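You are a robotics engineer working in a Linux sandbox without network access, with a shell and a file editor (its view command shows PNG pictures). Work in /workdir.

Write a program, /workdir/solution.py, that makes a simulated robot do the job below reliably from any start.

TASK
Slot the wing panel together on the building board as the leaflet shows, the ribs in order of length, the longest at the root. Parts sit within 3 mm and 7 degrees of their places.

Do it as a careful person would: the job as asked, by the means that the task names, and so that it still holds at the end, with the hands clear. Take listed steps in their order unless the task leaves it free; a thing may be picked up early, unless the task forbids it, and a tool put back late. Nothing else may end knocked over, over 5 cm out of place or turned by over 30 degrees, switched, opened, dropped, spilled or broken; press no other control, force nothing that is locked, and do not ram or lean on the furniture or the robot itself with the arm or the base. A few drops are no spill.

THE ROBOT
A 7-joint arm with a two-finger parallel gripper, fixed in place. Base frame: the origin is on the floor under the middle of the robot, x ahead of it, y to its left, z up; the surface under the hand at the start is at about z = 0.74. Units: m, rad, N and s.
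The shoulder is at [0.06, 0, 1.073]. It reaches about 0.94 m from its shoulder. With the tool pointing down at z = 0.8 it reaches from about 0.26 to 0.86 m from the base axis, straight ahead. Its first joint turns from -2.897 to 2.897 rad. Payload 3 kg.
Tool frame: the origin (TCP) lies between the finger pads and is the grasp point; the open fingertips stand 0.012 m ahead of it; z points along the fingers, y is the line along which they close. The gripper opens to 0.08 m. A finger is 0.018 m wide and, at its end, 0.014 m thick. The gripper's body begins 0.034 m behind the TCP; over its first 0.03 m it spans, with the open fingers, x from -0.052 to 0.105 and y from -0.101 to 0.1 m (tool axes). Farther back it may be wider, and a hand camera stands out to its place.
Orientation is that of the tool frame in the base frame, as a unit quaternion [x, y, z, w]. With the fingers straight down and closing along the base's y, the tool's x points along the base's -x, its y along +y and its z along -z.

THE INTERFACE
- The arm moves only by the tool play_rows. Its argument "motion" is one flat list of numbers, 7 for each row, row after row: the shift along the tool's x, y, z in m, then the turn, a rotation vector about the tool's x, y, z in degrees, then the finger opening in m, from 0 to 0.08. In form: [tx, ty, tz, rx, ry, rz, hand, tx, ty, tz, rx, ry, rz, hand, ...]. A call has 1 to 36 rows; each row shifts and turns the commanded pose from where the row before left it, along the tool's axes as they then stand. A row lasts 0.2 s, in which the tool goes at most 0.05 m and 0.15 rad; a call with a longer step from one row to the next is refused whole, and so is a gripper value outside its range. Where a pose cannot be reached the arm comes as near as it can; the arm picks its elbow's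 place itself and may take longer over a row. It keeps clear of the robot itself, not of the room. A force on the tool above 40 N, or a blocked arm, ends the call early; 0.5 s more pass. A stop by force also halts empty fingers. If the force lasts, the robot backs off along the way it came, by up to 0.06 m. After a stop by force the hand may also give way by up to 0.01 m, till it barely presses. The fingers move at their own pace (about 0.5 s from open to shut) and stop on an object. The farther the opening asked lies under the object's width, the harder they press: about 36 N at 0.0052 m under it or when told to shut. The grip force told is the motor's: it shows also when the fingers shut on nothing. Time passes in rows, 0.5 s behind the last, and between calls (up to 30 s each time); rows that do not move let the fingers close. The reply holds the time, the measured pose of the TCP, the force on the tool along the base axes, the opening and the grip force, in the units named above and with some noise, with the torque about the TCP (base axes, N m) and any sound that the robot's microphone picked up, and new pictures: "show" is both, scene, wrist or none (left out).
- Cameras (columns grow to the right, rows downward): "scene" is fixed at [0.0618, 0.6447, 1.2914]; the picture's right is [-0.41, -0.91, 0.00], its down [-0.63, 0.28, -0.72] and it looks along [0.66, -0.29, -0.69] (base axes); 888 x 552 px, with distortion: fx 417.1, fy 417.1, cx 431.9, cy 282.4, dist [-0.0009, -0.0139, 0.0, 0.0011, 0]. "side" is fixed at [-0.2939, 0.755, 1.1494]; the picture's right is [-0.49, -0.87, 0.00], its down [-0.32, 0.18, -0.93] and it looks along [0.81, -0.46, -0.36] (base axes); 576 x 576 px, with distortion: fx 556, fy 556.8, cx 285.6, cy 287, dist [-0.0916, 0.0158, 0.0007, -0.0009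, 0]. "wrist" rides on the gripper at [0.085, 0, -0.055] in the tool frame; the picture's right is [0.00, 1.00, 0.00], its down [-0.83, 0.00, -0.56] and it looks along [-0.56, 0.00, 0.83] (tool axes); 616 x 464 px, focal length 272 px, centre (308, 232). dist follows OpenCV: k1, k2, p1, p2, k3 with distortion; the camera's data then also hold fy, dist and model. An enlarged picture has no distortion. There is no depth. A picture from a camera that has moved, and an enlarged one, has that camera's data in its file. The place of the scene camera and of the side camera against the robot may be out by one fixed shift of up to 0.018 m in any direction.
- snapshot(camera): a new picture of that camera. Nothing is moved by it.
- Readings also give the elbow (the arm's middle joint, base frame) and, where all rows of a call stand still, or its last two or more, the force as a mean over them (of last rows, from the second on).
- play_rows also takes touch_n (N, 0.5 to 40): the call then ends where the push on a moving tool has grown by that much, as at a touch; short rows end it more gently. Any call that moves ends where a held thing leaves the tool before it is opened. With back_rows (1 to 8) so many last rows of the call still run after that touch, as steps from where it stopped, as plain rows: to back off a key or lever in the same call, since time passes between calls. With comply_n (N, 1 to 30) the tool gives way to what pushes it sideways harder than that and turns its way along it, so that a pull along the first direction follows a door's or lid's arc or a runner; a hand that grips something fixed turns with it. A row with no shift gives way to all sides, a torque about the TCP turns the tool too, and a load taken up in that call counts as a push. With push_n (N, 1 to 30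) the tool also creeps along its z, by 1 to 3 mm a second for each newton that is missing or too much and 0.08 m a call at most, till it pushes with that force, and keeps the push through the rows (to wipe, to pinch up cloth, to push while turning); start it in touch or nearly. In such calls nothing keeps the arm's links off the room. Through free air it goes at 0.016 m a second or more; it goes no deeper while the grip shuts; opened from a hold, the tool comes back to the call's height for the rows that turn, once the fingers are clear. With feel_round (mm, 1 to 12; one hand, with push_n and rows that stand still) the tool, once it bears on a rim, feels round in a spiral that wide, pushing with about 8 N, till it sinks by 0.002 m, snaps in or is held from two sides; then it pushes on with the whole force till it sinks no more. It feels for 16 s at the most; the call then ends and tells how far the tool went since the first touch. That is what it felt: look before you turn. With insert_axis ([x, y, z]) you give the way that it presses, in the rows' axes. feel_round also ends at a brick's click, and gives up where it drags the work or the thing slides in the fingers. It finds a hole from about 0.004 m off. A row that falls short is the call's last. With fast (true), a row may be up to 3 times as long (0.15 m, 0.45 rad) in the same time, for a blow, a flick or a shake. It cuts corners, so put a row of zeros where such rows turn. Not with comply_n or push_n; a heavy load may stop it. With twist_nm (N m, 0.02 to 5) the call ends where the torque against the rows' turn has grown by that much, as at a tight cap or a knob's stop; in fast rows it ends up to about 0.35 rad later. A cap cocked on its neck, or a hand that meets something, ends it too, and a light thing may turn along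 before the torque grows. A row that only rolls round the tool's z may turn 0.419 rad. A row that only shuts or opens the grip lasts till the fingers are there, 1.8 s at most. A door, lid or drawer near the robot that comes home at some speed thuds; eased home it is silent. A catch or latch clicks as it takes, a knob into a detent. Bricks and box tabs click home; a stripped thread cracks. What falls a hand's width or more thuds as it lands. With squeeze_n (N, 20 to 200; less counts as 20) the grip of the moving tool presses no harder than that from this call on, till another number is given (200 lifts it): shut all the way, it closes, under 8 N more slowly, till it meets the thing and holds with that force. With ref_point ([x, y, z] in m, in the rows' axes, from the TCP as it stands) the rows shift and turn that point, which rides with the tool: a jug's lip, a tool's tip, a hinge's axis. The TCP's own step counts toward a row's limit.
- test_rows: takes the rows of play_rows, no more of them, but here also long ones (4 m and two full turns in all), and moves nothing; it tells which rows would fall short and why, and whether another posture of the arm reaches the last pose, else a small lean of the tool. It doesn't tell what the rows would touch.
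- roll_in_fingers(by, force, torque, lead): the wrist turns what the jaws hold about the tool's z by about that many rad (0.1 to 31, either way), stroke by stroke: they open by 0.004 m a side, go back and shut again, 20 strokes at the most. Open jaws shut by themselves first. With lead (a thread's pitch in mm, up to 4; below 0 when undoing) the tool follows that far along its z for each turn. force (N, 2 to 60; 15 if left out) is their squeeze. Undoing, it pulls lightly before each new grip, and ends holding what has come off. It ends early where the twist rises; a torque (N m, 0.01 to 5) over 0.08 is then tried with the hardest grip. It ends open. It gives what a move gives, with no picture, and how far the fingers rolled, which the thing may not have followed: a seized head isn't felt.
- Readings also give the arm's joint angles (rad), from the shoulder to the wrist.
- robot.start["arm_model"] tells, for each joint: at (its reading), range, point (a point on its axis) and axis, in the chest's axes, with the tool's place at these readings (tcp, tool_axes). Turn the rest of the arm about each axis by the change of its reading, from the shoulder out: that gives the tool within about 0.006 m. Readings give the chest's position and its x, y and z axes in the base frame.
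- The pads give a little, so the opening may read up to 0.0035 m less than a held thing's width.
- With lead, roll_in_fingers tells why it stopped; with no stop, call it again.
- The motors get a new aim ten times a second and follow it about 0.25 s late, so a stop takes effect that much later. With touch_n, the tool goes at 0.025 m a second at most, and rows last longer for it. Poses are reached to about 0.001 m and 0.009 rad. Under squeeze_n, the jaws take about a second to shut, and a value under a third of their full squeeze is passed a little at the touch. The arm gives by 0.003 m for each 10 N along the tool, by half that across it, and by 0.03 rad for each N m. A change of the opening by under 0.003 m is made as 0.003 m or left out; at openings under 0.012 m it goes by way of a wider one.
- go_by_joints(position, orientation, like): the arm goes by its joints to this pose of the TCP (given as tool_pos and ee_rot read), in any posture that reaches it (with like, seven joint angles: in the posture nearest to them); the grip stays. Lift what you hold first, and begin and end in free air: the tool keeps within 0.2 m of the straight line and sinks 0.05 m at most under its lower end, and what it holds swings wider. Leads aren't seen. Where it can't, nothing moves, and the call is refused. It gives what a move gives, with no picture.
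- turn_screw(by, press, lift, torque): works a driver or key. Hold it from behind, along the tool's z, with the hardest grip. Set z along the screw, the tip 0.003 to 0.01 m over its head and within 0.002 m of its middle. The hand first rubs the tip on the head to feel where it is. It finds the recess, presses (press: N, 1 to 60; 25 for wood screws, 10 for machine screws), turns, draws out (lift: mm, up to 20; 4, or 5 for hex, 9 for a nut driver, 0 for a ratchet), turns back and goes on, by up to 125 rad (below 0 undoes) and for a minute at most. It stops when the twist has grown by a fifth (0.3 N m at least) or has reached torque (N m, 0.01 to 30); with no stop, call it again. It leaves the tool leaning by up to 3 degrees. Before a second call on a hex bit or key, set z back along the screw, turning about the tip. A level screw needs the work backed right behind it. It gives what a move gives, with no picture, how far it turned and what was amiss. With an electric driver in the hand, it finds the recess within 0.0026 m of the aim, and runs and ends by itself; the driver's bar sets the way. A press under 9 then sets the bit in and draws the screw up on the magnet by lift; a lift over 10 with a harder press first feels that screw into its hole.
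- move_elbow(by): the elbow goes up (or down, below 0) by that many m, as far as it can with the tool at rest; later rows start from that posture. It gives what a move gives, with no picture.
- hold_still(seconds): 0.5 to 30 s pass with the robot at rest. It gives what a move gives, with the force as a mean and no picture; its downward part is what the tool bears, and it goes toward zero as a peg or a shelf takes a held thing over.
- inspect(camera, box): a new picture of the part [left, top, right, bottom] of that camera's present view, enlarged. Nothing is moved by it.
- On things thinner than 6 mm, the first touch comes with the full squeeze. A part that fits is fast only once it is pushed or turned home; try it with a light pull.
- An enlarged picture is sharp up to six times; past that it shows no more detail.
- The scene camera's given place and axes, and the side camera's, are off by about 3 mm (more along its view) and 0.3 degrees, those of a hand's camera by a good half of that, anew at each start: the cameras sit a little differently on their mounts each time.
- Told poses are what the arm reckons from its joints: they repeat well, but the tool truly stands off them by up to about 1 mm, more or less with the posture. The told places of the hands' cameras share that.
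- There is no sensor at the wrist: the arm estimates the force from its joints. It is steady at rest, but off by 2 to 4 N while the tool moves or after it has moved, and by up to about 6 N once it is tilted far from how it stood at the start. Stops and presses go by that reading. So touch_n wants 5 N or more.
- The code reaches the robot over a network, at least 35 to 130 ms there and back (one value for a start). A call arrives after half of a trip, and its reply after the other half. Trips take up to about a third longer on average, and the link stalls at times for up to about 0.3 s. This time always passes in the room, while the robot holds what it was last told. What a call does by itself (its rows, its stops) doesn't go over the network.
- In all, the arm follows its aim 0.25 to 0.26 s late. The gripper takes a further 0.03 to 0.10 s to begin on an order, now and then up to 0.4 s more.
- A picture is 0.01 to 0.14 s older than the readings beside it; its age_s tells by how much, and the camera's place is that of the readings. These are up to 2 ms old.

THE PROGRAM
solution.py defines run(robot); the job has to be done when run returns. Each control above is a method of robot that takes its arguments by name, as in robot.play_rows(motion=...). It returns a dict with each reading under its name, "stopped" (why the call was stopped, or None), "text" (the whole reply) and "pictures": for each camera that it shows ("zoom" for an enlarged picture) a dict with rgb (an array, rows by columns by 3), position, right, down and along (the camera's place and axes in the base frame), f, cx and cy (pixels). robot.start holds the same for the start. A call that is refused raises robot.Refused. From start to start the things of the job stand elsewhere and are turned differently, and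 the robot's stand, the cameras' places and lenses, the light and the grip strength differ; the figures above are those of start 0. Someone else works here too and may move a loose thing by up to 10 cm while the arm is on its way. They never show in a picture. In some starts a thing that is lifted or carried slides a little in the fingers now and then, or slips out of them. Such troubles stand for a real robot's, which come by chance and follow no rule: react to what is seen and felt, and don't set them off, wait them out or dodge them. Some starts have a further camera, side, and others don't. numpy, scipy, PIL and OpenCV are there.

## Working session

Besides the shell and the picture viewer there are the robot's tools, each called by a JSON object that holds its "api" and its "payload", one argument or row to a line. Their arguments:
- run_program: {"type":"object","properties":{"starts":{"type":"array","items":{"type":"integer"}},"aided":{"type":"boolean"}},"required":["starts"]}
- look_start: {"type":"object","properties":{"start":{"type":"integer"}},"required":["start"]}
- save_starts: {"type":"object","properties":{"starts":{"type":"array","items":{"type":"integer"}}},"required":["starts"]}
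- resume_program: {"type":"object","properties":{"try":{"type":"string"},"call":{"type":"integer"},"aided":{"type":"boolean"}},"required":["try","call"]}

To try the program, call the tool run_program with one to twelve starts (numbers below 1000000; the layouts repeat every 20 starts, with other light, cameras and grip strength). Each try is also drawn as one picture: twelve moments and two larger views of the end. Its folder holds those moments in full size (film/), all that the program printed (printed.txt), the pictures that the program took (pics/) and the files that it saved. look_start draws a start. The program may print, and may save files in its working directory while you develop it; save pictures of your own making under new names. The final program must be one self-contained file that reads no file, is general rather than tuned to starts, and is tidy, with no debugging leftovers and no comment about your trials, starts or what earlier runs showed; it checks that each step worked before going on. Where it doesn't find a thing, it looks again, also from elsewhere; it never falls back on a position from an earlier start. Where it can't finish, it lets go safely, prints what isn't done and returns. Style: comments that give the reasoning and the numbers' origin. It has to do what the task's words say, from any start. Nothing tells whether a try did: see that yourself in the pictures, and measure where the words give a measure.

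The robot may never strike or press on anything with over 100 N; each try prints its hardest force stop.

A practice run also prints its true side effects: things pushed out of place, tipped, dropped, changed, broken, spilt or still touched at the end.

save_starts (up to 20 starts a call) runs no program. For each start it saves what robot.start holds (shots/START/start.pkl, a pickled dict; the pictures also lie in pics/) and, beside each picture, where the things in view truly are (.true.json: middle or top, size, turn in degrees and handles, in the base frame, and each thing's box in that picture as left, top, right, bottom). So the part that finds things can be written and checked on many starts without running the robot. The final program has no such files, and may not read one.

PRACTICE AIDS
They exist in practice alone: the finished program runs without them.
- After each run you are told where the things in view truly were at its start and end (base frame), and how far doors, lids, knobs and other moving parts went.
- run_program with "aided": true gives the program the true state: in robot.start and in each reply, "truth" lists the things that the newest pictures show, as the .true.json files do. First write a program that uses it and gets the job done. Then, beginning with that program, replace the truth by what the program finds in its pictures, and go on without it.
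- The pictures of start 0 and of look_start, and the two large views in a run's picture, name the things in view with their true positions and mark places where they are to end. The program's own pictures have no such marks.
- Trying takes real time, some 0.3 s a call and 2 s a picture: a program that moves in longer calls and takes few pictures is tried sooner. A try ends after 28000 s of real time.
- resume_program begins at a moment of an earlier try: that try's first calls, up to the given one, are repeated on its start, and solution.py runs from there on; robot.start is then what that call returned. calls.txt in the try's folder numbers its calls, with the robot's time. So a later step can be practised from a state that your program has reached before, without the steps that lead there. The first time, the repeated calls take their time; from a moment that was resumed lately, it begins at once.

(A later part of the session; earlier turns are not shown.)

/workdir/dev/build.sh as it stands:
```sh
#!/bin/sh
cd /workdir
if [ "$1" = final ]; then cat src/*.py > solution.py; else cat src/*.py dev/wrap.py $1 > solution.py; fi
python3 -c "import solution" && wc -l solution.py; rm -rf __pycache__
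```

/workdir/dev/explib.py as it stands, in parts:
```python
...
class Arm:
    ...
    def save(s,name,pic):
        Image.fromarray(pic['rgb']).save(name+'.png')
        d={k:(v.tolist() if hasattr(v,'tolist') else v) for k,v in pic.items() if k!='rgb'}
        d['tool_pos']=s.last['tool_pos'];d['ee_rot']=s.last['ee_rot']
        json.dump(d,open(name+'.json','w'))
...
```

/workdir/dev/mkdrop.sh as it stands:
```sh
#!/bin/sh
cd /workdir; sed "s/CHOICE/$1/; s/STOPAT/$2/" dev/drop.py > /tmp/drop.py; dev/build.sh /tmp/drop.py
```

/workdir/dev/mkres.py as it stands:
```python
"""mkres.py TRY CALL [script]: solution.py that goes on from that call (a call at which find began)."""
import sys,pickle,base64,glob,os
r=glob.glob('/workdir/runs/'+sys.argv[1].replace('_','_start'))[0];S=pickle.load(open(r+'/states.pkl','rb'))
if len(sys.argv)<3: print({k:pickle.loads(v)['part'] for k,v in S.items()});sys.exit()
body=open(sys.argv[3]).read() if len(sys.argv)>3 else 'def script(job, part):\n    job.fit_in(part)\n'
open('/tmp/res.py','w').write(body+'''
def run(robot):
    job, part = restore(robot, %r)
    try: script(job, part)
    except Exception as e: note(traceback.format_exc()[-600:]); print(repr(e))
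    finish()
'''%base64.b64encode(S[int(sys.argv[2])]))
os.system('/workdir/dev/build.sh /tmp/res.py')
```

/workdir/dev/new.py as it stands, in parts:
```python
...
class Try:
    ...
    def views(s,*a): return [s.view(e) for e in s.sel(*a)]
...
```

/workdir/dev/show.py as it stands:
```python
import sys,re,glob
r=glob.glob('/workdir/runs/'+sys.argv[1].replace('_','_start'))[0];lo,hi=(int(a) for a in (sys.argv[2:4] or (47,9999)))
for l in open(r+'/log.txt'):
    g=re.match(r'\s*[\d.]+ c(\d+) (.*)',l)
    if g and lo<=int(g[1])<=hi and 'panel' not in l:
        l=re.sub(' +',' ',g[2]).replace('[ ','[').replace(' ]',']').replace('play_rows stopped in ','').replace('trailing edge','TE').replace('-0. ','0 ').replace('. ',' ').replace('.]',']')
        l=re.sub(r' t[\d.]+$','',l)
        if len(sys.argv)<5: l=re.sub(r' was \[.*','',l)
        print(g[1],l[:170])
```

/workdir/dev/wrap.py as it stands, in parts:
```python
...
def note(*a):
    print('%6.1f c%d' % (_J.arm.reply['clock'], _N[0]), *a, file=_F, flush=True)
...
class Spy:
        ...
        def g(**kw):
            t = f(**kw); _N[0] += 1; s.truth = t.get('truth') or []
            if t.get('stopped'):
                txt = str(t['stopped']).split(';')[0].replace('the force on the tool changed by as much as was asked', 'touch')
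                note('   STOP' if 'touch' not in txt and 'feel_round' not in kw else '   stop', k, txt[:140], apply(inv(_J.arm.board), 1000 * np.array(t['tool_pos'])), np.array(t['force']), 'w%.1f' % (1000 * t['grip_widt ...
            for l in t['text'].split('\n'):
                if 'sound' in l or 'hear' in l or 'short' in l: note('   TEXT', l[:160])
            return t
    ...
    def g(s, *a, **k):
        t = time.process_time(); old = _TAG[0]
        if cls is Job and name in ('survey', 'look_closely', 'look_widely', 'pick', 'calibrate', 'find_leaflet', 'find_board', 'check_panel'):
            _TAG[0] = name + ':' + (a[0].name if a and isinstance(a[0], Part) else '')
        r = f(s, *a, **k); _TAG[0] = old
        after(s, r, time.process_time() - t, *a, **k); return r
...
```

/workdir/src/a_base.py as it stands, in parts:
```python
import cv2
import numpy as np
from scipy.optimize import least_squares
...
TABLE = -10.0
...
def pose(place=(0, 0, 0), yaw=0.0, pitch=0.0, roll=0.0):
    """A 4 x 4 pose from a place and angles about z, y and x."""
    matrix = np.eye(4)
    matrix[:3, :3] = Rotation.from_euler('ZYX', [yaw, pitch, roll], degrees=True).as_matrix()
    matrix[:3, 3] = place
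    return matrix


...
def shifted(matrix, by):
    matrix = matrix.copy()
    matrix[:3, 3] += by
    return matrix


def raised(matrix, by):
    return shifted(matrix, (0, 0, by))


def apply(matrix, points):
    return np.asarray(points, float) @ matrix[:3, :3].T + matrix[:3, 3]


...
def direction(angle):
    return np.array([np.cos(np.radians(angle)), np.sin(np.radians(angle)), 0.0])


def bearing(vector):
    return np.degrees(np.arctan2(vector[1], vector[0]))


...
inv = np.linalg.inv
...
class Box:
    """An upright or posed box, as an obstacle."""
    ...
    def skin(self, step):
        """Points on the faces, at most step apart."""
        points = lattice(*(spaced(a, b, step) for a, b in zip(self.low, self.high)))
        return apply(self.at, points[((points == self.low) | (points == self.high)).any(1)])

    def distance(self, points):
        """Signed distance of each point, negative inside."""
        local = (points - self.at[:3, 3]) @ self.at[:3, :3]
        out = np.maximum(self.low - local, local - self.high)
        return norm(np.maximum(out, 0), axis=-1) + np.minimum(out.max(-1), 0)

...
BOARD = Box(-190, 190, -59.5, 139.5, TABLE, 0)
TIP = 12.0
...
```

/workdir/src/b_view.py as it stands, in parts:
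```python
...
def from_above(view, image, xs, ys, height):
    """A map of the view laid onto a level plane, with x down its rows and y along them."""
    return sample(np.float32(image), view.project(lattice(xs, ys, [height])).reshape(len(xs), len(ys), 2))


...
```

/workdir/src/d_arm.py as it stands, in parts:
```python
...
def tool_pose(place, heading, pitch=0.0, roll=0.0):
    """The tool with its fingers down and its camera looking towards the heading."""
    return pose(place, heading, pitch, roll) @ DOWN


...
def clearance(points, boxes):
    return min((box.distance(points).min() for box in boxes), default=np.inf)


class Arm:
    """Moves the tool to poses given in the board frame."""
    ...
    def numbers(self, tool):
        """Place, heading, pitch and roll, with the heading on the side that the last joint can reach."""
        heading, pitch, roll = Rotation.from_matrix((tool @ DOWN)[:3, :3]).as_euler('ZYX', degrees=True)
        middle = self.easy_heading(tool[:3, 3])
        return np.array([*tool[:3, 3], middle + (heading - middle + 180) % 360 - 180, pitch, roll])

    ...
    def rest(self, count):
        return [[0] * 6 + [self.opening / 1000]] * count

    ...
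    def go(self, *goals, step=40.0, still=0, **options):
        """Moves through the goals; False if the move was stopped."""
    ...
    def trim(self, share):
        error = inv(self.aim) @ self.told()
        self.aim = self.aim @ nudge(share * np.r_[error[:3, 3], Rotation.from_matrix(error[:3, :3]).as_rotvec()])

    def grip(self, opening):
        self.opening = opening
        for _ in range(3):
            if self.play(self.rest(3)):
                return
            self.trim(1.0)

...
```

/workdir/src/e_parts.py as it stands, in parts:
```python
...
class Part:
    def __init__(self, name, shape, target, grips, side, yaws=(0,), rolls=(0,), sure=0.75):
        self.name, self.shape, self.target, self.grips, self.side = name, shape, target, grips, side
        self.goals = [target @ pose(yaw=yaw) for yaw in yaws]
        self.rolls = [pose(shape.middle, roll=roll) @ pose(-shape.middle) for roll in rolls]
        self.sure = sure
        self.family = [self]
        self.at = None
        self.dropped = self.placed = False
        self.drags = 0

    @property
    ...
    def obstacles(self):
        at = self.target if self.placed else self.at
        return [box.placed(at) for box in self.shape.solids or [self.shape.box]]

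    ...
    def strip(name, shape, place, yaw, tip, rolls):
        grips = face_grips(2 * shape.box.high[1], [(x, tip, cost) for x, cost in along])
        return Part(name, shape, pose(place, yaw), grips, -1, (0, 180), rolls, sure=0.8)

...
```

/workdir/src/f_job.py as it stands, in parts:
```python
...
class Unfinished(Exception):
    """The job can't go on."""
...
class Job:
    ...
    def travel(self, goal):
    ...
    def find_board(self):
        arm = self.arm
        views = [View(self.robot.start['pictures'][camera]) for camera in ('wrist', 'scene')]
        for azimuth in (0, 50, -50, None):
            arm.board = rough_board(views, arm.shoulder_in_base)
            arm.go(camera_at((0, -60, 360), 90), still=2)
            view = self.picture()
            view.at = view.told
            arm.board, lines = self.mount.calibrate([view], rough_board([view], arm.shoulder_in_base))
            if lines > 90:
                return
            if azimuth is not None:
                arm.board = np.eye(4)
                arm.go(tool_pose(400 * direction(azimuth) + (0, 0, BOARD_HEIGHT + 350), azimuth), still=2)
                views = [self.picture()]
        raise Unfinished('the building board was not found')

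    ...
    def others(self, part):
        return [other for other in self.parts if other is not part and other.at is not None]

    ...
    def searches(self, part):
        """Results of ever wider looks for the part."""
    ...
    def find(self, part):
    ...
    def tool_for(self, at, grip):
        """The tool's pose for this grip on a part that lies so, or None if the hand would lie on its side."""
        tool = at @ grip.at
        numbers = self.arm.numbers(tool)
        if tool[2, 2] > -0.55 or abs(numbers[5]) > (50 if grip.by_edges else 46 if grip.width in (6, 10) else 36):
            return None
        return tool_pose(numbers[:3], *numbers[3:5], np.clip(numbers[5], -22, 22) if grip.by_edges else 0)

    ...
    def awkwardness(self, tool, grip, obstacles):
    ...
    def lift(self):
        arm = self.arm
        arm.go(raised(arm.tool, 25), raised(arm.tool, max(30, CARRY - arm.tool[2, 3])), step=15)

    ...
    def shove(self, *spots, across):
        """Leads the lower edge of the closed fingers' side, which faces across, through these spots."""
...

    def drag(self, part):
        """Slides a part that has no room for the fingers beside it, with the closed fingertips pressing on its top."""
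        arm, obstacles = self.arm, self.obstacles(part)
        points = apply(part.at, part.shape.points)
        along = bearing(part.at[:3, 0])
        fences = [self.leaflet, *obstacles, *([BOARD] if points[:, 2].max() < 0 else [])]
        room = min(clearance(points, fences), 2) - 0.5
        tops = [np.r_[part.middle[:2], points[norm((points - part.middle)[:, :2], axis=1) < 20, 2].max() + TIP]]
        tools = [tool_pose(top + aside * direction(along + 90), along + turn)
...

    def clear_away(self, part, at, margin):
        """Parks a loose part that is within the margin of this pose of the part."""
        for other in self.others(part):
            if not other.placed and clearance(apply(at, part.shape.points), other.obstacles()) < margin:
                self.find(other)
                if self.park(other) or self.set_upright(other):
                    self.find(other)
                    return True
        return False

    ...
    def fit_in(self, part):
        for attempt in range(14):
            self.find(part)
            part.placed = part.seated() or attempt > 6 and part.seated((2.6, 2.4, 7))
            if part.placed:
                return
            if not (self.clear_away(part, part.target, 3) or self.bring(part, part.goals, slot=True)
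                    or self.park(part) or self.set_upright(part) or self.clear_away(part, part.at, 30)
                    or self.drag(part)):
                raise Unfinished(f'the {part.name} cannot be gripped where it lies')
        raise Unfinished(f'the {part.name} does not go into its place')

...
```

```bash
cd /workdir; python3 dev/show.py 022_28 0 400 | cut -c1-130
```

```text
5 close rib 1 True 110 [315.1 -19.7 -4.5 90 0 0.1] 110 60 3 55
5  plan [18 0 23 0 0 0] 3 [34.4 -110 -10 180 0 0]
10  pick [315 -19.8 -4.2 90 -0.1 0.1] w2.5 [0.3 -0.1 0.1]
17 STAND park rib 1 True
23 close rib 1 True 113 [34.2 -110.4 -10.4 179.9 0 0.1] 113 51
28  shove [-0.1 -102.3 7.1] [-0.1 -118.3 7.1]
40 close rib 1 True 133 [34.4 -108.8 -9 -179.4 0 -89.9] 133 68 4 67 3
40 WIDE rib 1 [-0.1 -110.3] 55 133
42  stop row 11: touch [0.4 -122.6 5.2] [1.3 2.8 0.1] w0.0
44 STAND drag rib 1 True
56 close rib 1 True 129 [28.9 -108.6 -9 -179.9 0 -89.8] 129 66 4 66 4
56 WIDE rib 1 [-12.3 -122.8] 55 129
62 close pale spar False 0 None
72 close pale spar True 67 [25.4 96.1 -6.3 172 -0.2 -40.7] 68 67 58
72 WIDE pale spar [0 36.6] 55 67
72  plan None
72 STAND park pale spar False
72  plan None
72  plan None
72 STAND pale spar False
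72  plan None
72  plan None
72 STAND park rib 1 False
72  plan [0 -10.5 13.5 0 0 90] 27 [65.7 -68 1.5 0 0 -90]
77  stop row 4: touch [29.5 -122.2 2.1] [1.8 2.2 1.5] w33.0
78  pick [29 -109 -8.4 -179.8 0 -89.7] w26.0 [0.4 0.2 0]
82  stop row 9: touch [65 -54.3 18.4] [0.8 1.4 2.6] w25.8
88  stop row 7: touch [82.3 -74.9 12.6] [1 2.7 1.1] w0.0
90  shove [82.6 -66 6] [82.6 -65 -9]
90 STAND rib 1 True
95 close rib 1 False 0 None
105 close rib 1 True 133 [64.7 -87.4 -8.7 -1 0.1 -89.9] 133 76 4 76 4
105 WIDE rib 1 [99.8 -59.8] 55 133
105  plan None
105  plan None
105 STAND park rib 1 False
105  plan None
105  plan None
105 STAND rib 1 False
107  stop row 12: touch [99.1 -74.8 4.9] [1.5 3 1.3] w0.0
109 STAND drag rib 1 True
119 close rib 1 True 131 [64.7 -93.1 -8.8 -2.9 0.1 -90.1] 131 68 3
119 WIDE rib 1 [99.1 -87] 55 131
119  plan None
119  plan None
119 STAND park rib 1 False
119  plan None
119  plan None
119 STAND rib 1 False
121  stop row 11: touch [100.4 -81.6 5] [0.6 2.5 2.4] w0.0
123 STAND drag rib 1 True
135 close rib 1 True 130 [68.3 -96.3 -8.9 -3.2 0.1 -89.8] 130 78 4 74 4
135 WIDE rib 1 [108 -90.6] 55 130
135  plan None
135  plan None
135 STAND park rib 1 False
135  plan None
135  plan None
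135 STAND rib 1 False
137  stop row 11: touch [103.2 -84.9 5.1] [0.3 2.1 0] w0.0
139 STAND drag rib 1 True
149 close rib 1 True 128 [80.4 -96.9 -8.8 -2.6 0.1 -90] 128 69 4 65 4
149 WIDE rib 1 [128.3 -86.2] 55 128
149  plan None
149  plan None
149 STAND park rib 1 False
149  plan None
149  plan None
149 STAND rib 1 False
151  stop row 12: touch [115.4 -84.8 4.9] [0.4 1.9 1.3] w0.0
153 STAND drag rib 1 True
165 close rib 1 True 125 [63.3 -113.5 -8.9 -0.1 0 -90] 125 73 4 63 4
165 WIDE rib 1 [96.9 -101.9] 55 125
165  plan None
165  plan None
165 STAND park rib 1 False
165  plan [0 -10.5 13.5 180 0 -90] 27 [-34.4 -68 1.5 0 0 -90]
169  stop row 3: touch [63.3 -100 2.1] [2.5 2 0.1] w32.5
170  pick [63.7 -113.8 -8.4 -0.1 0 -89.9] w26.0 [-0.5 0.3 -0]
180  stop row 12: touch [-16.8 -75.6 10.3] [1.2 1.1 0.1] w0.0
182  shove [-17.1 -66 6] [-17.1 -65 -9]
182 STAND rib 1 True
188 close rib 1 False 0 None
200 close rib 1 True 127 [-34.8 -72.7 -9.3 0 0 -49.7] 127 76 3 67
200 WIDE rib 1 [0.1 -59.8] 55 127
200  plan None
200  plan None
200 STAND park rib 1 False
205  shove [-17.6 -78.7 -9] [-17.6 -65 -9]
211 close rib 1 True 108 [-34.7 -63.2 -10.7 -0.2 -0.1 -0.9] 108 77 2 73 2
211  plan [18 0 23 180 0 0] 3 [-150 0.2 0 90 0 0]
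216  pick [-34.5 -63 -10.3 -0.2 -0.1 -0.6] w2.5 [0.5 0.3 0.6]
220  stop row 9: touch [-150.8 18.6 23.1] [2 1.5 0.2] w2.5
220  seat [-0.8 -0.2 -0.5] [2 1.5 0.2]
229 close rib 1 True 118 [-150.7 -0.1 -0.3 90.1 0 -0] 118 68 2 66 3
235 close rib 2 True 112 [295.1 155.4 -4.5 90 0 -0.1] 112 67 4 61 1
235  plan [16.3 0 24.1 0 -8 0] 3 [30.8 -110 -10 180 0 0]
240  pick [295.1 155.2 -4.3 90 0 -0] w2.5 [-0.4 0.4 0.3]
247 STAND park rib 2 True
253 close rib 2 True 115 [31.1 -109.5 -10.3 -180 0 -0] 115 56 54
258  shove [0.3 -101.5 7.1] [0.3 -117.5 7.1]
270 close rib 2 True 130 [31.1 -108.7 -8.9 -179.4 0 -90.3] 130 75 4 68 5
270 WIDE rib 2 [0.3 -109.5] 55 130
272  stop row 11: touch [0.3 -123 5.3] [2.7 1.4 0.6] w0.0
274 STAND drag rib 2 True
286 close rib 2 True 131 [24.3 -107.8 -8.9 -178.6 0 -90] 131 79 7 76 5
286 WIDE rib 2 [-12.1 -122.7] 55 131
292 close pale spar False 57 [34.6 94.3 -5.8 172.4 -0.4 -36.6] 63 62 62
307 close pale spar False 58 [22.9 92.8 -1.3 172 0.1 76.4] 58 57 57
307 close pale spar False 58 [22.9 92.8 -1.3 172 0.1 76.4] 58 57 57
307 WIDE pale spar [24.7 91.2] 55 58
312 WIDE pale spar [24.7 91.2] 110 0
328 close pale spar False 0 None
328 close pale spar False 0 None
328 WIDE pale spar [0 40] 190.0 0
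328  plan None
328 STAND park pale spar False
328  plan None
328  plan None
328 STAND pale spar False
328  plan None
328  plan None
328 STAND park rib 2 False
328  plan [0 -10.5 13.5 0 0 90] 27 [69.2 -68 1.5 0 0 -90]
331  stop row 5: touch [24.9 -121.1 2.2] [0.8 1.8 -0.4] w32.5
332  stop row 2: touch [24.9 -120.9 2.1] [1.1 1.6 0] w32.5
333  pick [24.6 -108 -8.4 -178.5 0 -90.1] w26.0 [0.1 0.5 0]
335  STOP row 30: the held thing left the tool [68.9 -54.1 49.8] [1.2 2.3 0] w0.0
342  shove [84.5 -66 6] [84.5 -65 -9]
342 STAND rib 2 True
350 close rib 2 True 125 [66.1 -137.7 -8.9 7.7 0.1 -90.2] 125 72 4 70 5
350 WIDE rib 2 [99.9 -59.8] 55 125
350  plan None
350  plan None
350 STAND park rib 2 False
350  plan [0 -10.5 13.5 180 0 -90] 27 [-30.8 -68 1.5 0 0 -90]
354  stop row 3: touch [64.8 -124.6 2.1] [0.9 1.5 1.2] w33.0
355  pick [66.6 -137.7 -8.3 7.7 0.1 -90.2] w26.0 [0 -0.4 -0]
365  stop row 10: touch [-15 -75.1 10.3] [2.4 1.2 -0.1] w0.0
367  shove [-15.2 -66 6] [-15.2 -65 -9]
367 STAND rib 2 True
371 close rib 2 True 86 [-31.1 -71 -9.2 0.6 1 -39] 86 65 1
371  plan None
371  plan None
371 STAND park rib 2 False
376  shove [-15.6 -77 -9] [-15.6 -65 -9]
381 close rib 2 True 123 [-30.9 -63.3 -10.3 0 0.1 -11.7] 123 73 4 68 1
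381  plan [18 0 23 180 0 0] 3 [-100 0.2 0 90 0 0]
385  STOP row 1: the force on the tool passed its limit at 40 N (the readings are from after the stop) [-13.3 -60.2 12.4] [-0.4 0.
386  STOP row 1: the force on the tool passed its limit at 40 N (the readings are from after the stop) [-13 -59.9 12.3] [0.3 1.1 1
387  pick [-30.9 -63.7 -10 0 0.2 -11.9] w2.5 [0 -2.3 -0.2]
391  seat [-0.4 0.4 -0.6] [0.7 1.2 3.6]
400 close rib 2 True 125 [-100.5 0.8 -0.6 90.2 0 0.1] 125 70 3 66 1
400 END cpu 202
```

```bash
cd /workdir; head -3 runs/022_start28/calls.txt | cut -c1-150; wc -l runs/022_start28/calls.txt; python3 dev/mkres.py 022_28 | cut -c1-200; cat > /tmp/t2.py <<'E'
from dev.new import *
T=Try('018_28');V=T.views('calibrate')
ims=[]
for v,x0 in ((V[3],-190),(V[4],90),(V[2],-190),(V[5],90)):
    xs=np.arange(x0,x0+100,.25);ys=np.arange(-65,145,.25)
    im=np.uint8(from_above(v,v.rgb,xs,ys,0)).copy()
    for y in range(-60,145,10): cv2.line(im,(int((y+65)*4),0),(int((y+65)*4),8),(255,0,0));cv2.putText(im,str(y),(int((y+65)*4)-8,20),0,.3,(255,0,0))
    for x in range(x0,x0+100,10): cv2.putText(im,str(x),(0,int((x-x0)*4)+3),0,.3,(255,0,0))
    ims.append(im);print(v.place)
Image.fromarray(np.vstack([np.hstack(ims[:2]),np.hstack(ims[2:])])).save('/tmp/m.png')
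E
python3 /tmp/t2.py
```

```text
1 3.7 s play_rows
2 3.8 s snapshot
3 6.6 s play_rows
548 runs/022_start28/calls.txt
{0: 'rib 1', 17: 'rib 1', 28: 'rib 1', 44: 'rib 1', 56: 'pale spar', 90: 'rib 1', 109: 'rib 1', 123: 'rib 1', 139: 'rib 1', 153: 'rib 1', 182: 'rib 1', 205: 'rib 1', 223: 'rib 1', 229: 'rib 2', 247: 'Traceback (most recent call last):
  File "/tmp/t2.py", line 4, in <module>
    for v,x0 in ((V[3],-190),(V[4],90),(V[2],-190),(V[5],90)):
                  ~^^^
IndexError: list index out of range
```

View /tmp/m.png

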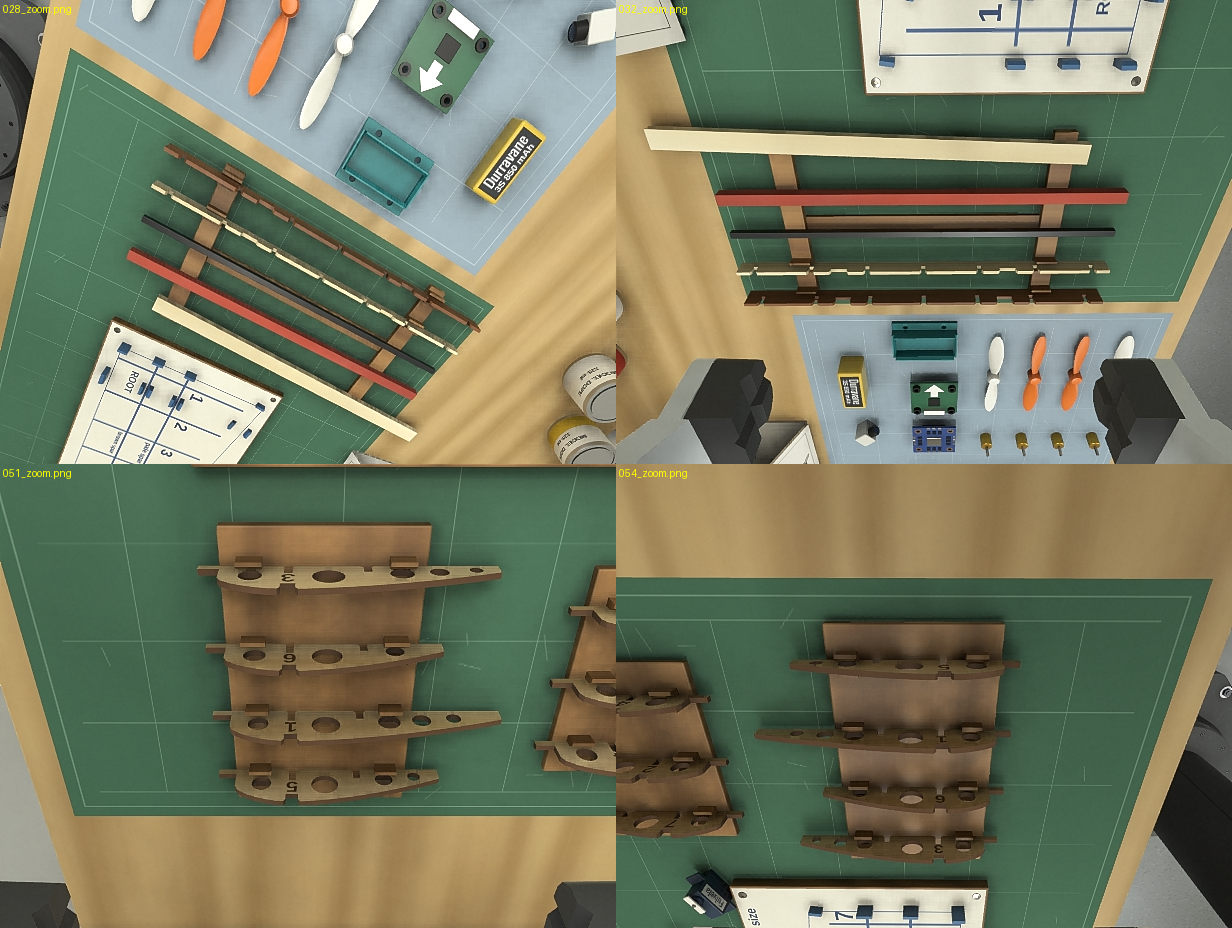

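```bash
cd /workdir; sed -i "s/T.views('calibrate')/T.views('',3,18)/" /tmp/t2.py; python3 /tmp/t2.py && python3 -c "
from PIL import Image
Image.open('/tmp/m.png').save('/tmp/m2.png')"
```

```text
[-100.2  -66.9  114.1]
[100.3 -67.1 115.1]
[-200.3   29.3  219.9]
[199.9  29.2 220.3]
```

View /tmp/m2.png

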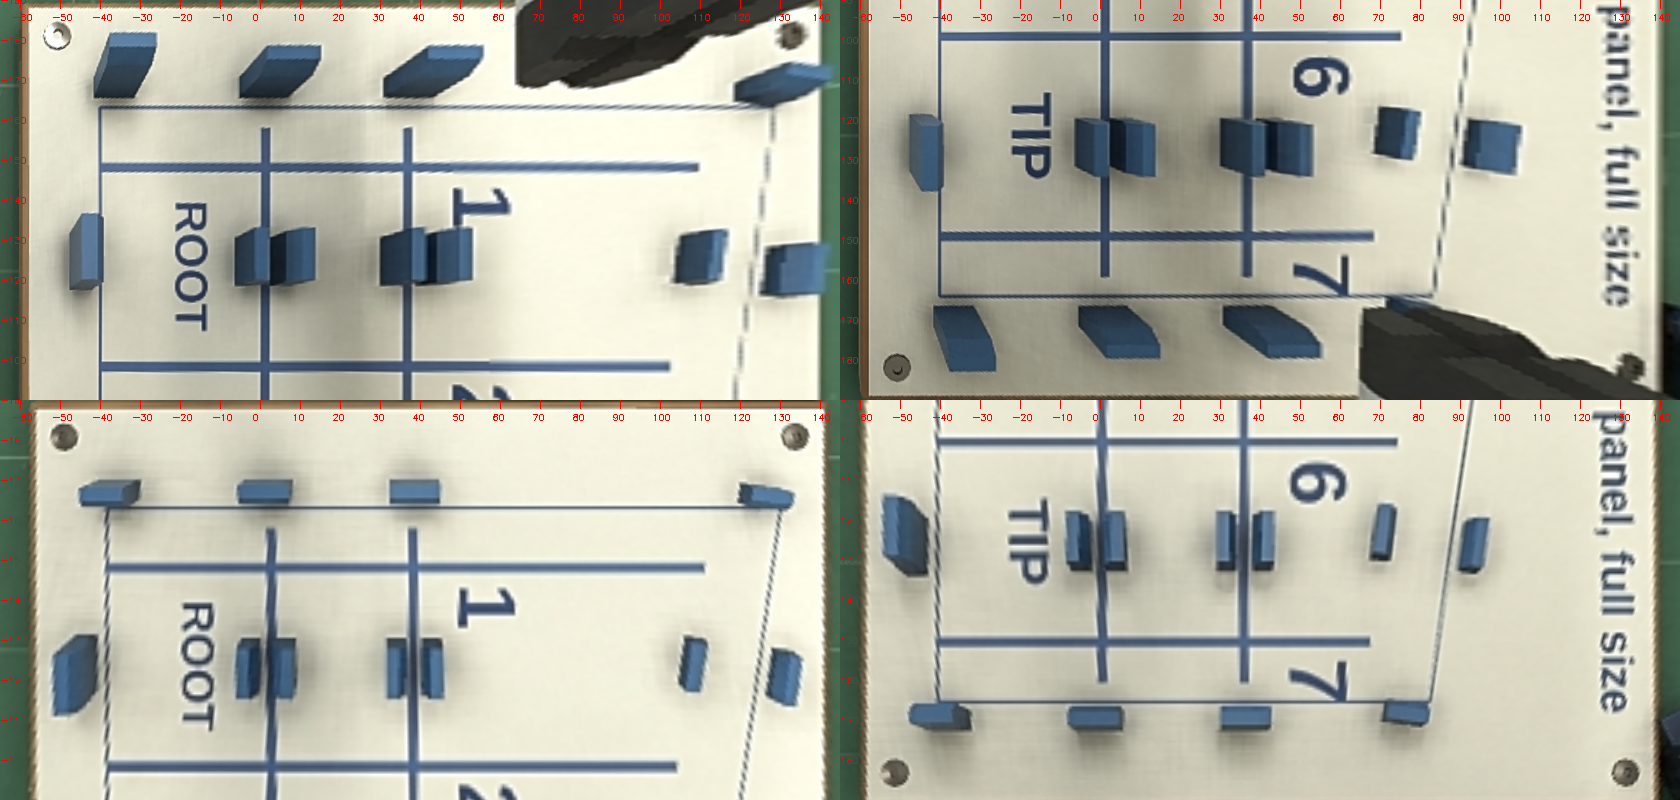

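```bash
cd /workdir; cat > dev/ed.py <<'E'
def sub(f,a,b):
    f={'a':'a_base','b':'b_view','c':'c_shape','d':'d_arm','e':'e_parts','f':'f_job'}.get(f,f)
    f=f if '/' in f else '/workdir/src/%s.py'%f
    s=open(f).read();assert s.count(a)==1,(f,s.count(a),a);open(f,'w').write(s.replace(a,b))
E
python3 - <<'E'
from dev.ed import sub
sub('f',"CARRY = 72\n","""GUIDES = [Box(x - 8, x + 8, -half, half, 0, top, pose((0, y, 0), yaw)) for x in (-125, 125)
          for y, yaw, half, top in ((-45, 0, 2.5, 14), (0, 0, 6, 9), (36, 0, 6, 9), (98.8, -8, 13, 7))]
CARRY = 72
""")
sub('f',"return [box for other in self.others(part) for box in other.obstacles()]","return GUIDES + [box for other in self.others(part) for box in other.obstacles()]")
sub('f',"""        return tool_pose(numbers[:3], *numbers[3:5], np.clip(numbers[5], -22, 22) if grip.by_edges else 0)
""","""        ahead, roll = (TIP - 1.5, np.clip(numbers[5], -22, 22)) if grip.by_edges else (TIP - 5, 0)
        return tool_pose(apply(tool, (0, 0, ahead)), *numbers[3:5], roll) @ pose((0, 0, -ahead))
""")
sub('f',"""            arm.go(tool @ pose((0, 0, 3)), step=1, touch_n=5)
""","""            arm.go(tool @ pose((0, 0, 3)), step=1, touch_n=5)
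        elif grip.width == 3 and abs(at[2, 1]) > 0.08:
            part.at = at @ pose(roll=-np.degrees(np.arctan2(at[2, 1], at[2, 2])))
            arm.go(tool @ pose((0, (inv(tool) @ part.at @ grip.at)[1, 3], 0)), step=2, touch_n=8)
""")
sub('f',"for x in (0, 12, -12, 25, -25, *((100, -100) if shape.radius < 100 else ())) for way in (1, -1)]","for x in (0, 12, -12, 25, -25, 55, -55, 100, -100) for way in (1, -1)]")
sub('f',"if abs(apply(inv(edge), part.at[:3, 3])[1] + jut) < 3:","if not part.dropped and abs(apply(inv(edge), part.at[:3, 3])[1] + jut) < 3:")
sub('f',"roll=-16) @ pose(yaw=0","roll=-25) @ pose(yaw=0")
sub('e',"""    sunk = apply(at, shape.points)[:, 2].min() < TABLE - 4
""","""    points = apply(at, shape.points)
    sunk = points[:, 2].min() < TABLE - 4 or BOARD.distance(points).min() < -3
""")
sub('f',"""        best, part_at = 0.8 * part.sure, None
        for tries, (score, at) in enumerate(self.searches(part)):
            if score > best:
                best, part_at = score, at
            if best > part.sure * (1 - 0.04 * tries) and part_at is not None:
                break
""","""        best, part_at, expected = 0.8 * part.sure, None, part.at
        for score, at in self.searches(part):
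            if score > best:
                best, part_at = score, at
                as_expected = expected is not None and np.abs(at - expected)[:3] @ (20, 20, 20, 1) @ (1, 1, 1) < 8
                if score > part.sure * (0.85 if as_expected else 1):
                    break
""")
E
cat > /tmp/s1.py <<'E'
def script(job, part):
    arm = job.arm
    job.find(part)
    for mode, by in (('push6', (25, 0, 0)), ('push15', (-25, 0, 0)), ('pos', (25, 0, 0)), ('push15', (0, 15, 0)), ('pos', (0, -15, 0)), ('fast', (-25, 0, 0))):
        old = part.middle
        tool = tool_pose(part.middle + (0, 0, 1.5 + TIP), 90); arm.opening = 0
        job.travel(raised(tool, 35)); arm.go(raised(tool, 8), raised(tool, -8), step=4, touch_n=6)
        z = arm.tool[2, 3]
        if mode in ('pos', 'fast'):
            t = raised(arm.tool, -2.5); arm.go(t, shifted(t, by), step=3 if mode == 'pos' else 30)
        else: arm.go(shifted(arm.tool, by), step=3, push_n=int(mode[4:]))
        note('   DRAG', mode, z, arm.tool[:3, 3] - tool[:3, 3], np.array(arm.reply['force']))
        arm.trim(1.0); job.lift(); part.at = shifted(part.at, np.array(by) / 2); job.find(part)
        note('   MOVED', by, part.middle - old)
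E
python3 dev/mkres.py 022_28 28 /tmp/s1.py
```

```text
1488 solution.py
```

{"api": "resume_program", "payload": {
  "try": "022_start28",
  "call": 176
}}

```text
start 28: the program ran to its end; ended at 547 s after 71 calls; force stops 1, the hardest at 40 N; side effects: none; picture: runs/023_start28/film.png
truly, at the start (base frame, m): main spar middle [0.259, 0.693, 0.757], turned 45.0 degrees; low spar middle [0.282, 0.67, 0.755], turned 45.0 degrees; trailing edge middle [0.389, 0.616, 0.752], turned 43.0 degrees; leading edge middle [0.332, 0.62, 0.753], turned 45.0 degrees; carbon spar middle [0.306, 0.646, 0.751], turned 45.0 degrees; wing rib middle [0.684, 0.147, 0.759], turned 45.0 degrees; wing rib middle [0.791, 0.282, 0.759], turned 45.0 degrees; wing rib middle [0.622, 0.198, 0.759], turned 45.0 degrees; wing rib middle [0.814, 0.249, 0.759], turned 45.0 degrees; wing rib middle [0.702, 0.108, 0.759], turned 45.0 degrees; wing rib middle [0.643, 0.162, 0.759], turned 45.0 degrees; wing rib middle [0.75, 0.298, 0.759], turned 45.0 degrees; wing servo middle [0.69, 0.338, 0.755], turned -108.0 degrees; wing servo middle [0.667, 0.42, 0.755], turned 91.0 degrees; battery deck middle [0.207, 0.745, 0.748], turned -45.0 degrees; orange propeller middle [0.081, 0.696, 0.747], turned -45.0 degrees
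truly, at the end (base frame, m): main spar middle [0.451, 0.36, 0.759], turned 135.0 degrees; low spar middle [0.349, 0.577, 0.763], turned 74.0 degrees; trailing edge middle [0.522, 0.429, 0.754], turned 127.0 degrees; leading edge middle [0.332, 0.62, 0.753], turned 45.0 degrees; carbon spar middle [0.306, 0.646, 0.751], turned 45.0 degrees; wing rib middle [0.369, 0.271, 0.741], turned 134.0 degrees; wing rib middle [0.791, 0.282, 0.759], turned 45.0 degrees; wing rib middle [0.622, 0.198, 0.759], turned 45.0 degrees; wing rib middle [0.814, 0.249, 0.759], turned 45.0 degrees; wing rib middle [0.702, 0.108, 0.759], turned 45.0 degrees; wing rib middle [0.643, 0.162, 0.759], turned 45.0 degrees; wing rib middle [0.75, 0.298, 0.759], turned 45.0 degrees; wing servo middle [0.69, 0.338, 0.755], turned -108.0 degrees; wing servo middle [0.667, 0.42, 0.755], turned 91.0 degrees
```

```bash
cd /workdir; python3 dev/show.py 023_28 0 400 | grep -v close | cut -c1-130
```

```text
12 WIDE rib 1 [-0.1 -110.3] 55 131
14  stop row 11: touch [0.1 -122.7 5.2] [1.5 0.6 0.9] w0.0
15  DRAG push6 5.20595392491316 [25.3 0.1 0.4] [-0.8 2.2 7.7]
22  MOVED (25, 0, 0) [5.3 1.6 -0.2]
24  stop row 12: touch [5.7 -121.1 5.1] [0.3 3.3 0.3] w0.0
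25  DRAG push15 5.105953924913251 [-21.9 2 0.4] [4 -2.7 14.4]
33  MOVED (-25, 0, 0) [-2.3 0.2 -0.2]
35  stop row 12: touch [3.3 -120.4 5.1] [1.3 2.3 -0.7] w0.0
36  DRAG pos 5.105953924913251 [24.7 0.9 0.5] [-1.3 3.3 9.4]
41  MOVED (25, 0, 0) [8.3 0.5 0.3]
43  stop row 11: touch [11.4 -121.5 5.2] [0.5 1.5 0] w0.0
44  STOP row 5: the force on the tool passed its limit at 40 N (the readings are from after the stop) [10.9 -108.6 5.1] [0.6 1.6 -
44  DRAG push15 5.20595392491316 [-0.4 11.8 0.4] [0.6 1.6 -1]
51  MOVED (0, 15, 0) [0 2.5 -0.4]
53  stop row 11: touch [11.2 -118.4 5] [-0.1 2.9 3.8] w0.0
54  DRAG pos 5.0059539249132285 [0.2 -12.9 0.7] [2.6 4.6 6.8]
61  MOVED (0, -15, 0) [0.4 -2.7 0.3]
63  stop row 11: touch [11.7 -120.7 5.1] [1.2 1.5 0.8] w0.0
64  DRAG fast 5.105953924913251 [-22.8 0.6 0.6] [3.4 -1.8 9.7]
71  MOVED (-25, 0, 0) [-7.4 0.2 0.1]
71 END cpu 15
```

```bash
cd /workdir; python3 - <<'E'
from dev.ed import sub
s=open('src/f_job.py').read()
i,j=s.index('    def drag(self'),s.index('    def clear_away(self')
s=s[:i]+'''    def draw_out(self, part):
        """Pushes a part that has no room for the fingers beside it to where it has, by the shortest free way."""
        obstacles = self.obstacles(part)
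        fences = [self.leaflet, BOARD, *obstacles]
        points = apply(part.at, part.shape.points)
        room = min(clearance(points, fences), 2) - 1

        def grippable(at):
            picks = ((self.tool_for(at, grip), grip) for grip in part.grips)
            return any(tool is not None and self.awkwardness(tool, grip, obstacles) < np.inf for tool, grip in picks)

        for length, turn in product((20, 45, 80, 120, 160, 200), (0, 180, 90, 270)):
            heading = bearing(part.at[:3, 0]) + turn
            way = direction(heading)
            back = points[points @ way < (points @ way).min() + 2]
            lanes = [pose((*back.mean(0)[:2], max(back[:, 2].min(), TABLE) + 1), heading) @ pose((0, aside, 0))
                     for aside in (0, 7, -7, 13, -13)]
            lanes = [lane for lane in lanes if clearance(Box(-25, length, -15, 15, 0, 20, lane).skin(8), fences) > 0.5]
            if (lanes and all(clearance(points + share * length * way, fences) > room for share in (0.3, 0.6, 1))
                    and MAT.distance(part.middle + length * way) < 0 and grippable(shifted(part.at, (length - 8) * way))):
                self.shove(*apply(lanes[0], [(-7, 0, 0), (length, 0, 0)]), across=way)
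                part.at, part.dropped = shifted(part.at, length * way), True
                return True
        return False

'''+s[j:]
open('src/f_job.py','w').write(s)
sub('f','or self.drag(part)','or self.draw_out(part)')
sub('f','CARRY = 72\n','MAT = Box(-400, 400, -140, 230, -90, 90)\nCARRY = 72\n')
sub('f','range(14)','range(18)')
sub('e',"        self.drags = 0\n","")
sub('a',"import cv2\n","from itertools import product\n\nimport cv2\n")
sub('dev/wrap.py',"'drag'","'draw_out'")
E
cat > dev/drop.py <<'E'

# ---------------------------------------------------------------- dev only: forced drops
WHICH = lambda name, rng, n: CHOICE
_rng = None; _drop = {'left': None, 'n': {}, 'w': 0}
_move = Job.move
def _move2(s, part, grip, goal, slot):
    global _rng
    if _rng is None: _rng = np.random.default_rng(int(s.lens.rgb.sum()))
    _drop['left'] = None
    n = _drop['n'].get(part.name, 0)
    if slot and n >= 0:
        if WHICH(part.name, _rng, n):
            _drop['left'] = -1; _drop['w'] = grip.width; _drop['share'] = _rng.uniform(0.02, 1.0); _drop['name'] = part.name
        else: _drop['n'][part.name] = -1
    _move(s, part, grip, goal, slot); _drop['left'] = None
Job.move = _move2
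_play = Arm.play
def _play2(s, rows, **o):
    if _drop['left'] is not None and s.opening == 0 and len(_J.load) and len(rows) > 5 and not o:
        k = max(1, int(_drop['share'] * len(rows))); _drop['left'] = None; _drop['n'][_drop['name']] = _drop['n'].get(_drop['name'], 0) + 1
        rows = [list(r) for r in rows[:k + 1]]
        for r in rows[k - 1:]: r[6] = (_drop['w'] + 6) / 1000
        _play(s, rows); _play(s, s.rest(2)); note('DROP at', s.tool[:3, 3])
        return False
    return _play(s, rows, **o)
Arm.play = _play2
_fit_in = Job.fit_in
def _fit_in2(s, part):
    if part.name == 'STOPAT': raise Unfinished('test over')
    try: _fit_in(s, part); note('DONE', part.name)
    except Unfinished as e:
        note('FAILED', e); print(e)
        if 'spar' in part.name and 'carbon' not in part.name: raise
Job.fit_in = _fit_in2
E
cat > dev/drops.py <<'E'
"""One line for each forced or real drop: where the part was found and what was done."""
import sys,glob,re
for r in sorted(glob.glob('/workdir/runs/%s_*'%sys.argv[1]),key=lambda r:int(r.split('start')[1])):
    out=[];on=False
    for l in open(r+'/log.txt'):
        l=re.sub(' +',' ',l).replace('[ ','[').replace(' ]',']');g=re.match(r'\s*[\d.]+ c(\d+) (.*)',l)
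        if not g:
            if 'Error' in l: out.append('\n '+l)
            continue
        c,t=g[1],g[2].strip()
        if t.startswith('DROP') or 'held thing' in t: out.append('%s c%s %s'%('' if on else '\n',c,'DROP' if 'DROP' in t else 'SLIP'));on=True;fresh=True
        elif t.startswith('STOP'): out.append(' F40@'+c)
        elif not on and not t.startswith('FAILED'): continue
        elif t.startswith('close'):
            m=re.match(r'close (.*?) (True|False) (\d+) (\[.*?\]|None)',t)
            p=m[4] if m[4]=='None' else '['+' '.join('%d'%round(float(x)) for x in m[4][1:-1].split())+']'
            if m[2]=='False': out.append(' ?'+m[3])
            elif fresh: out.append(' %s %s%s'%(m[1].replace(' spar','').replace('trailing edge','TE').replace('leading edge','LE'),m[3],p));fresh=False
        elif t.startswith('WIDE'):
            if t.split()[-2]=='0': out.append(' w0')
        elif t.startswith('pick'): out.append(' P')
        elif t.startswith('PICKFAIL'): out.append(' PF')
        elif t.startswith('STAND') and 'True' in t: out.append(' <%s>'%(t.split()[1] if t.split()[1] in('park','topple','prop_up','draw_out') else 'stand'));fresh=True
        elif t.startswith('shove'): out.append(' s');fresh=True
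        elif t.startswith('DONE'): out.append(' OK');on=False
        elif t.startswith('FAILED'): out.append(' **FAILED c%s %s'%(c,t[7:]));on=False
    print('==',r.split('/')[-1],''.join(out))
E
dev/mkdrop.sh "n < 2 and 'servo' in name or n < 1 and (name[:3] in ('lea', 'car') or rng.random() < 0.15)" none
```

```text
1498 solution.py
```

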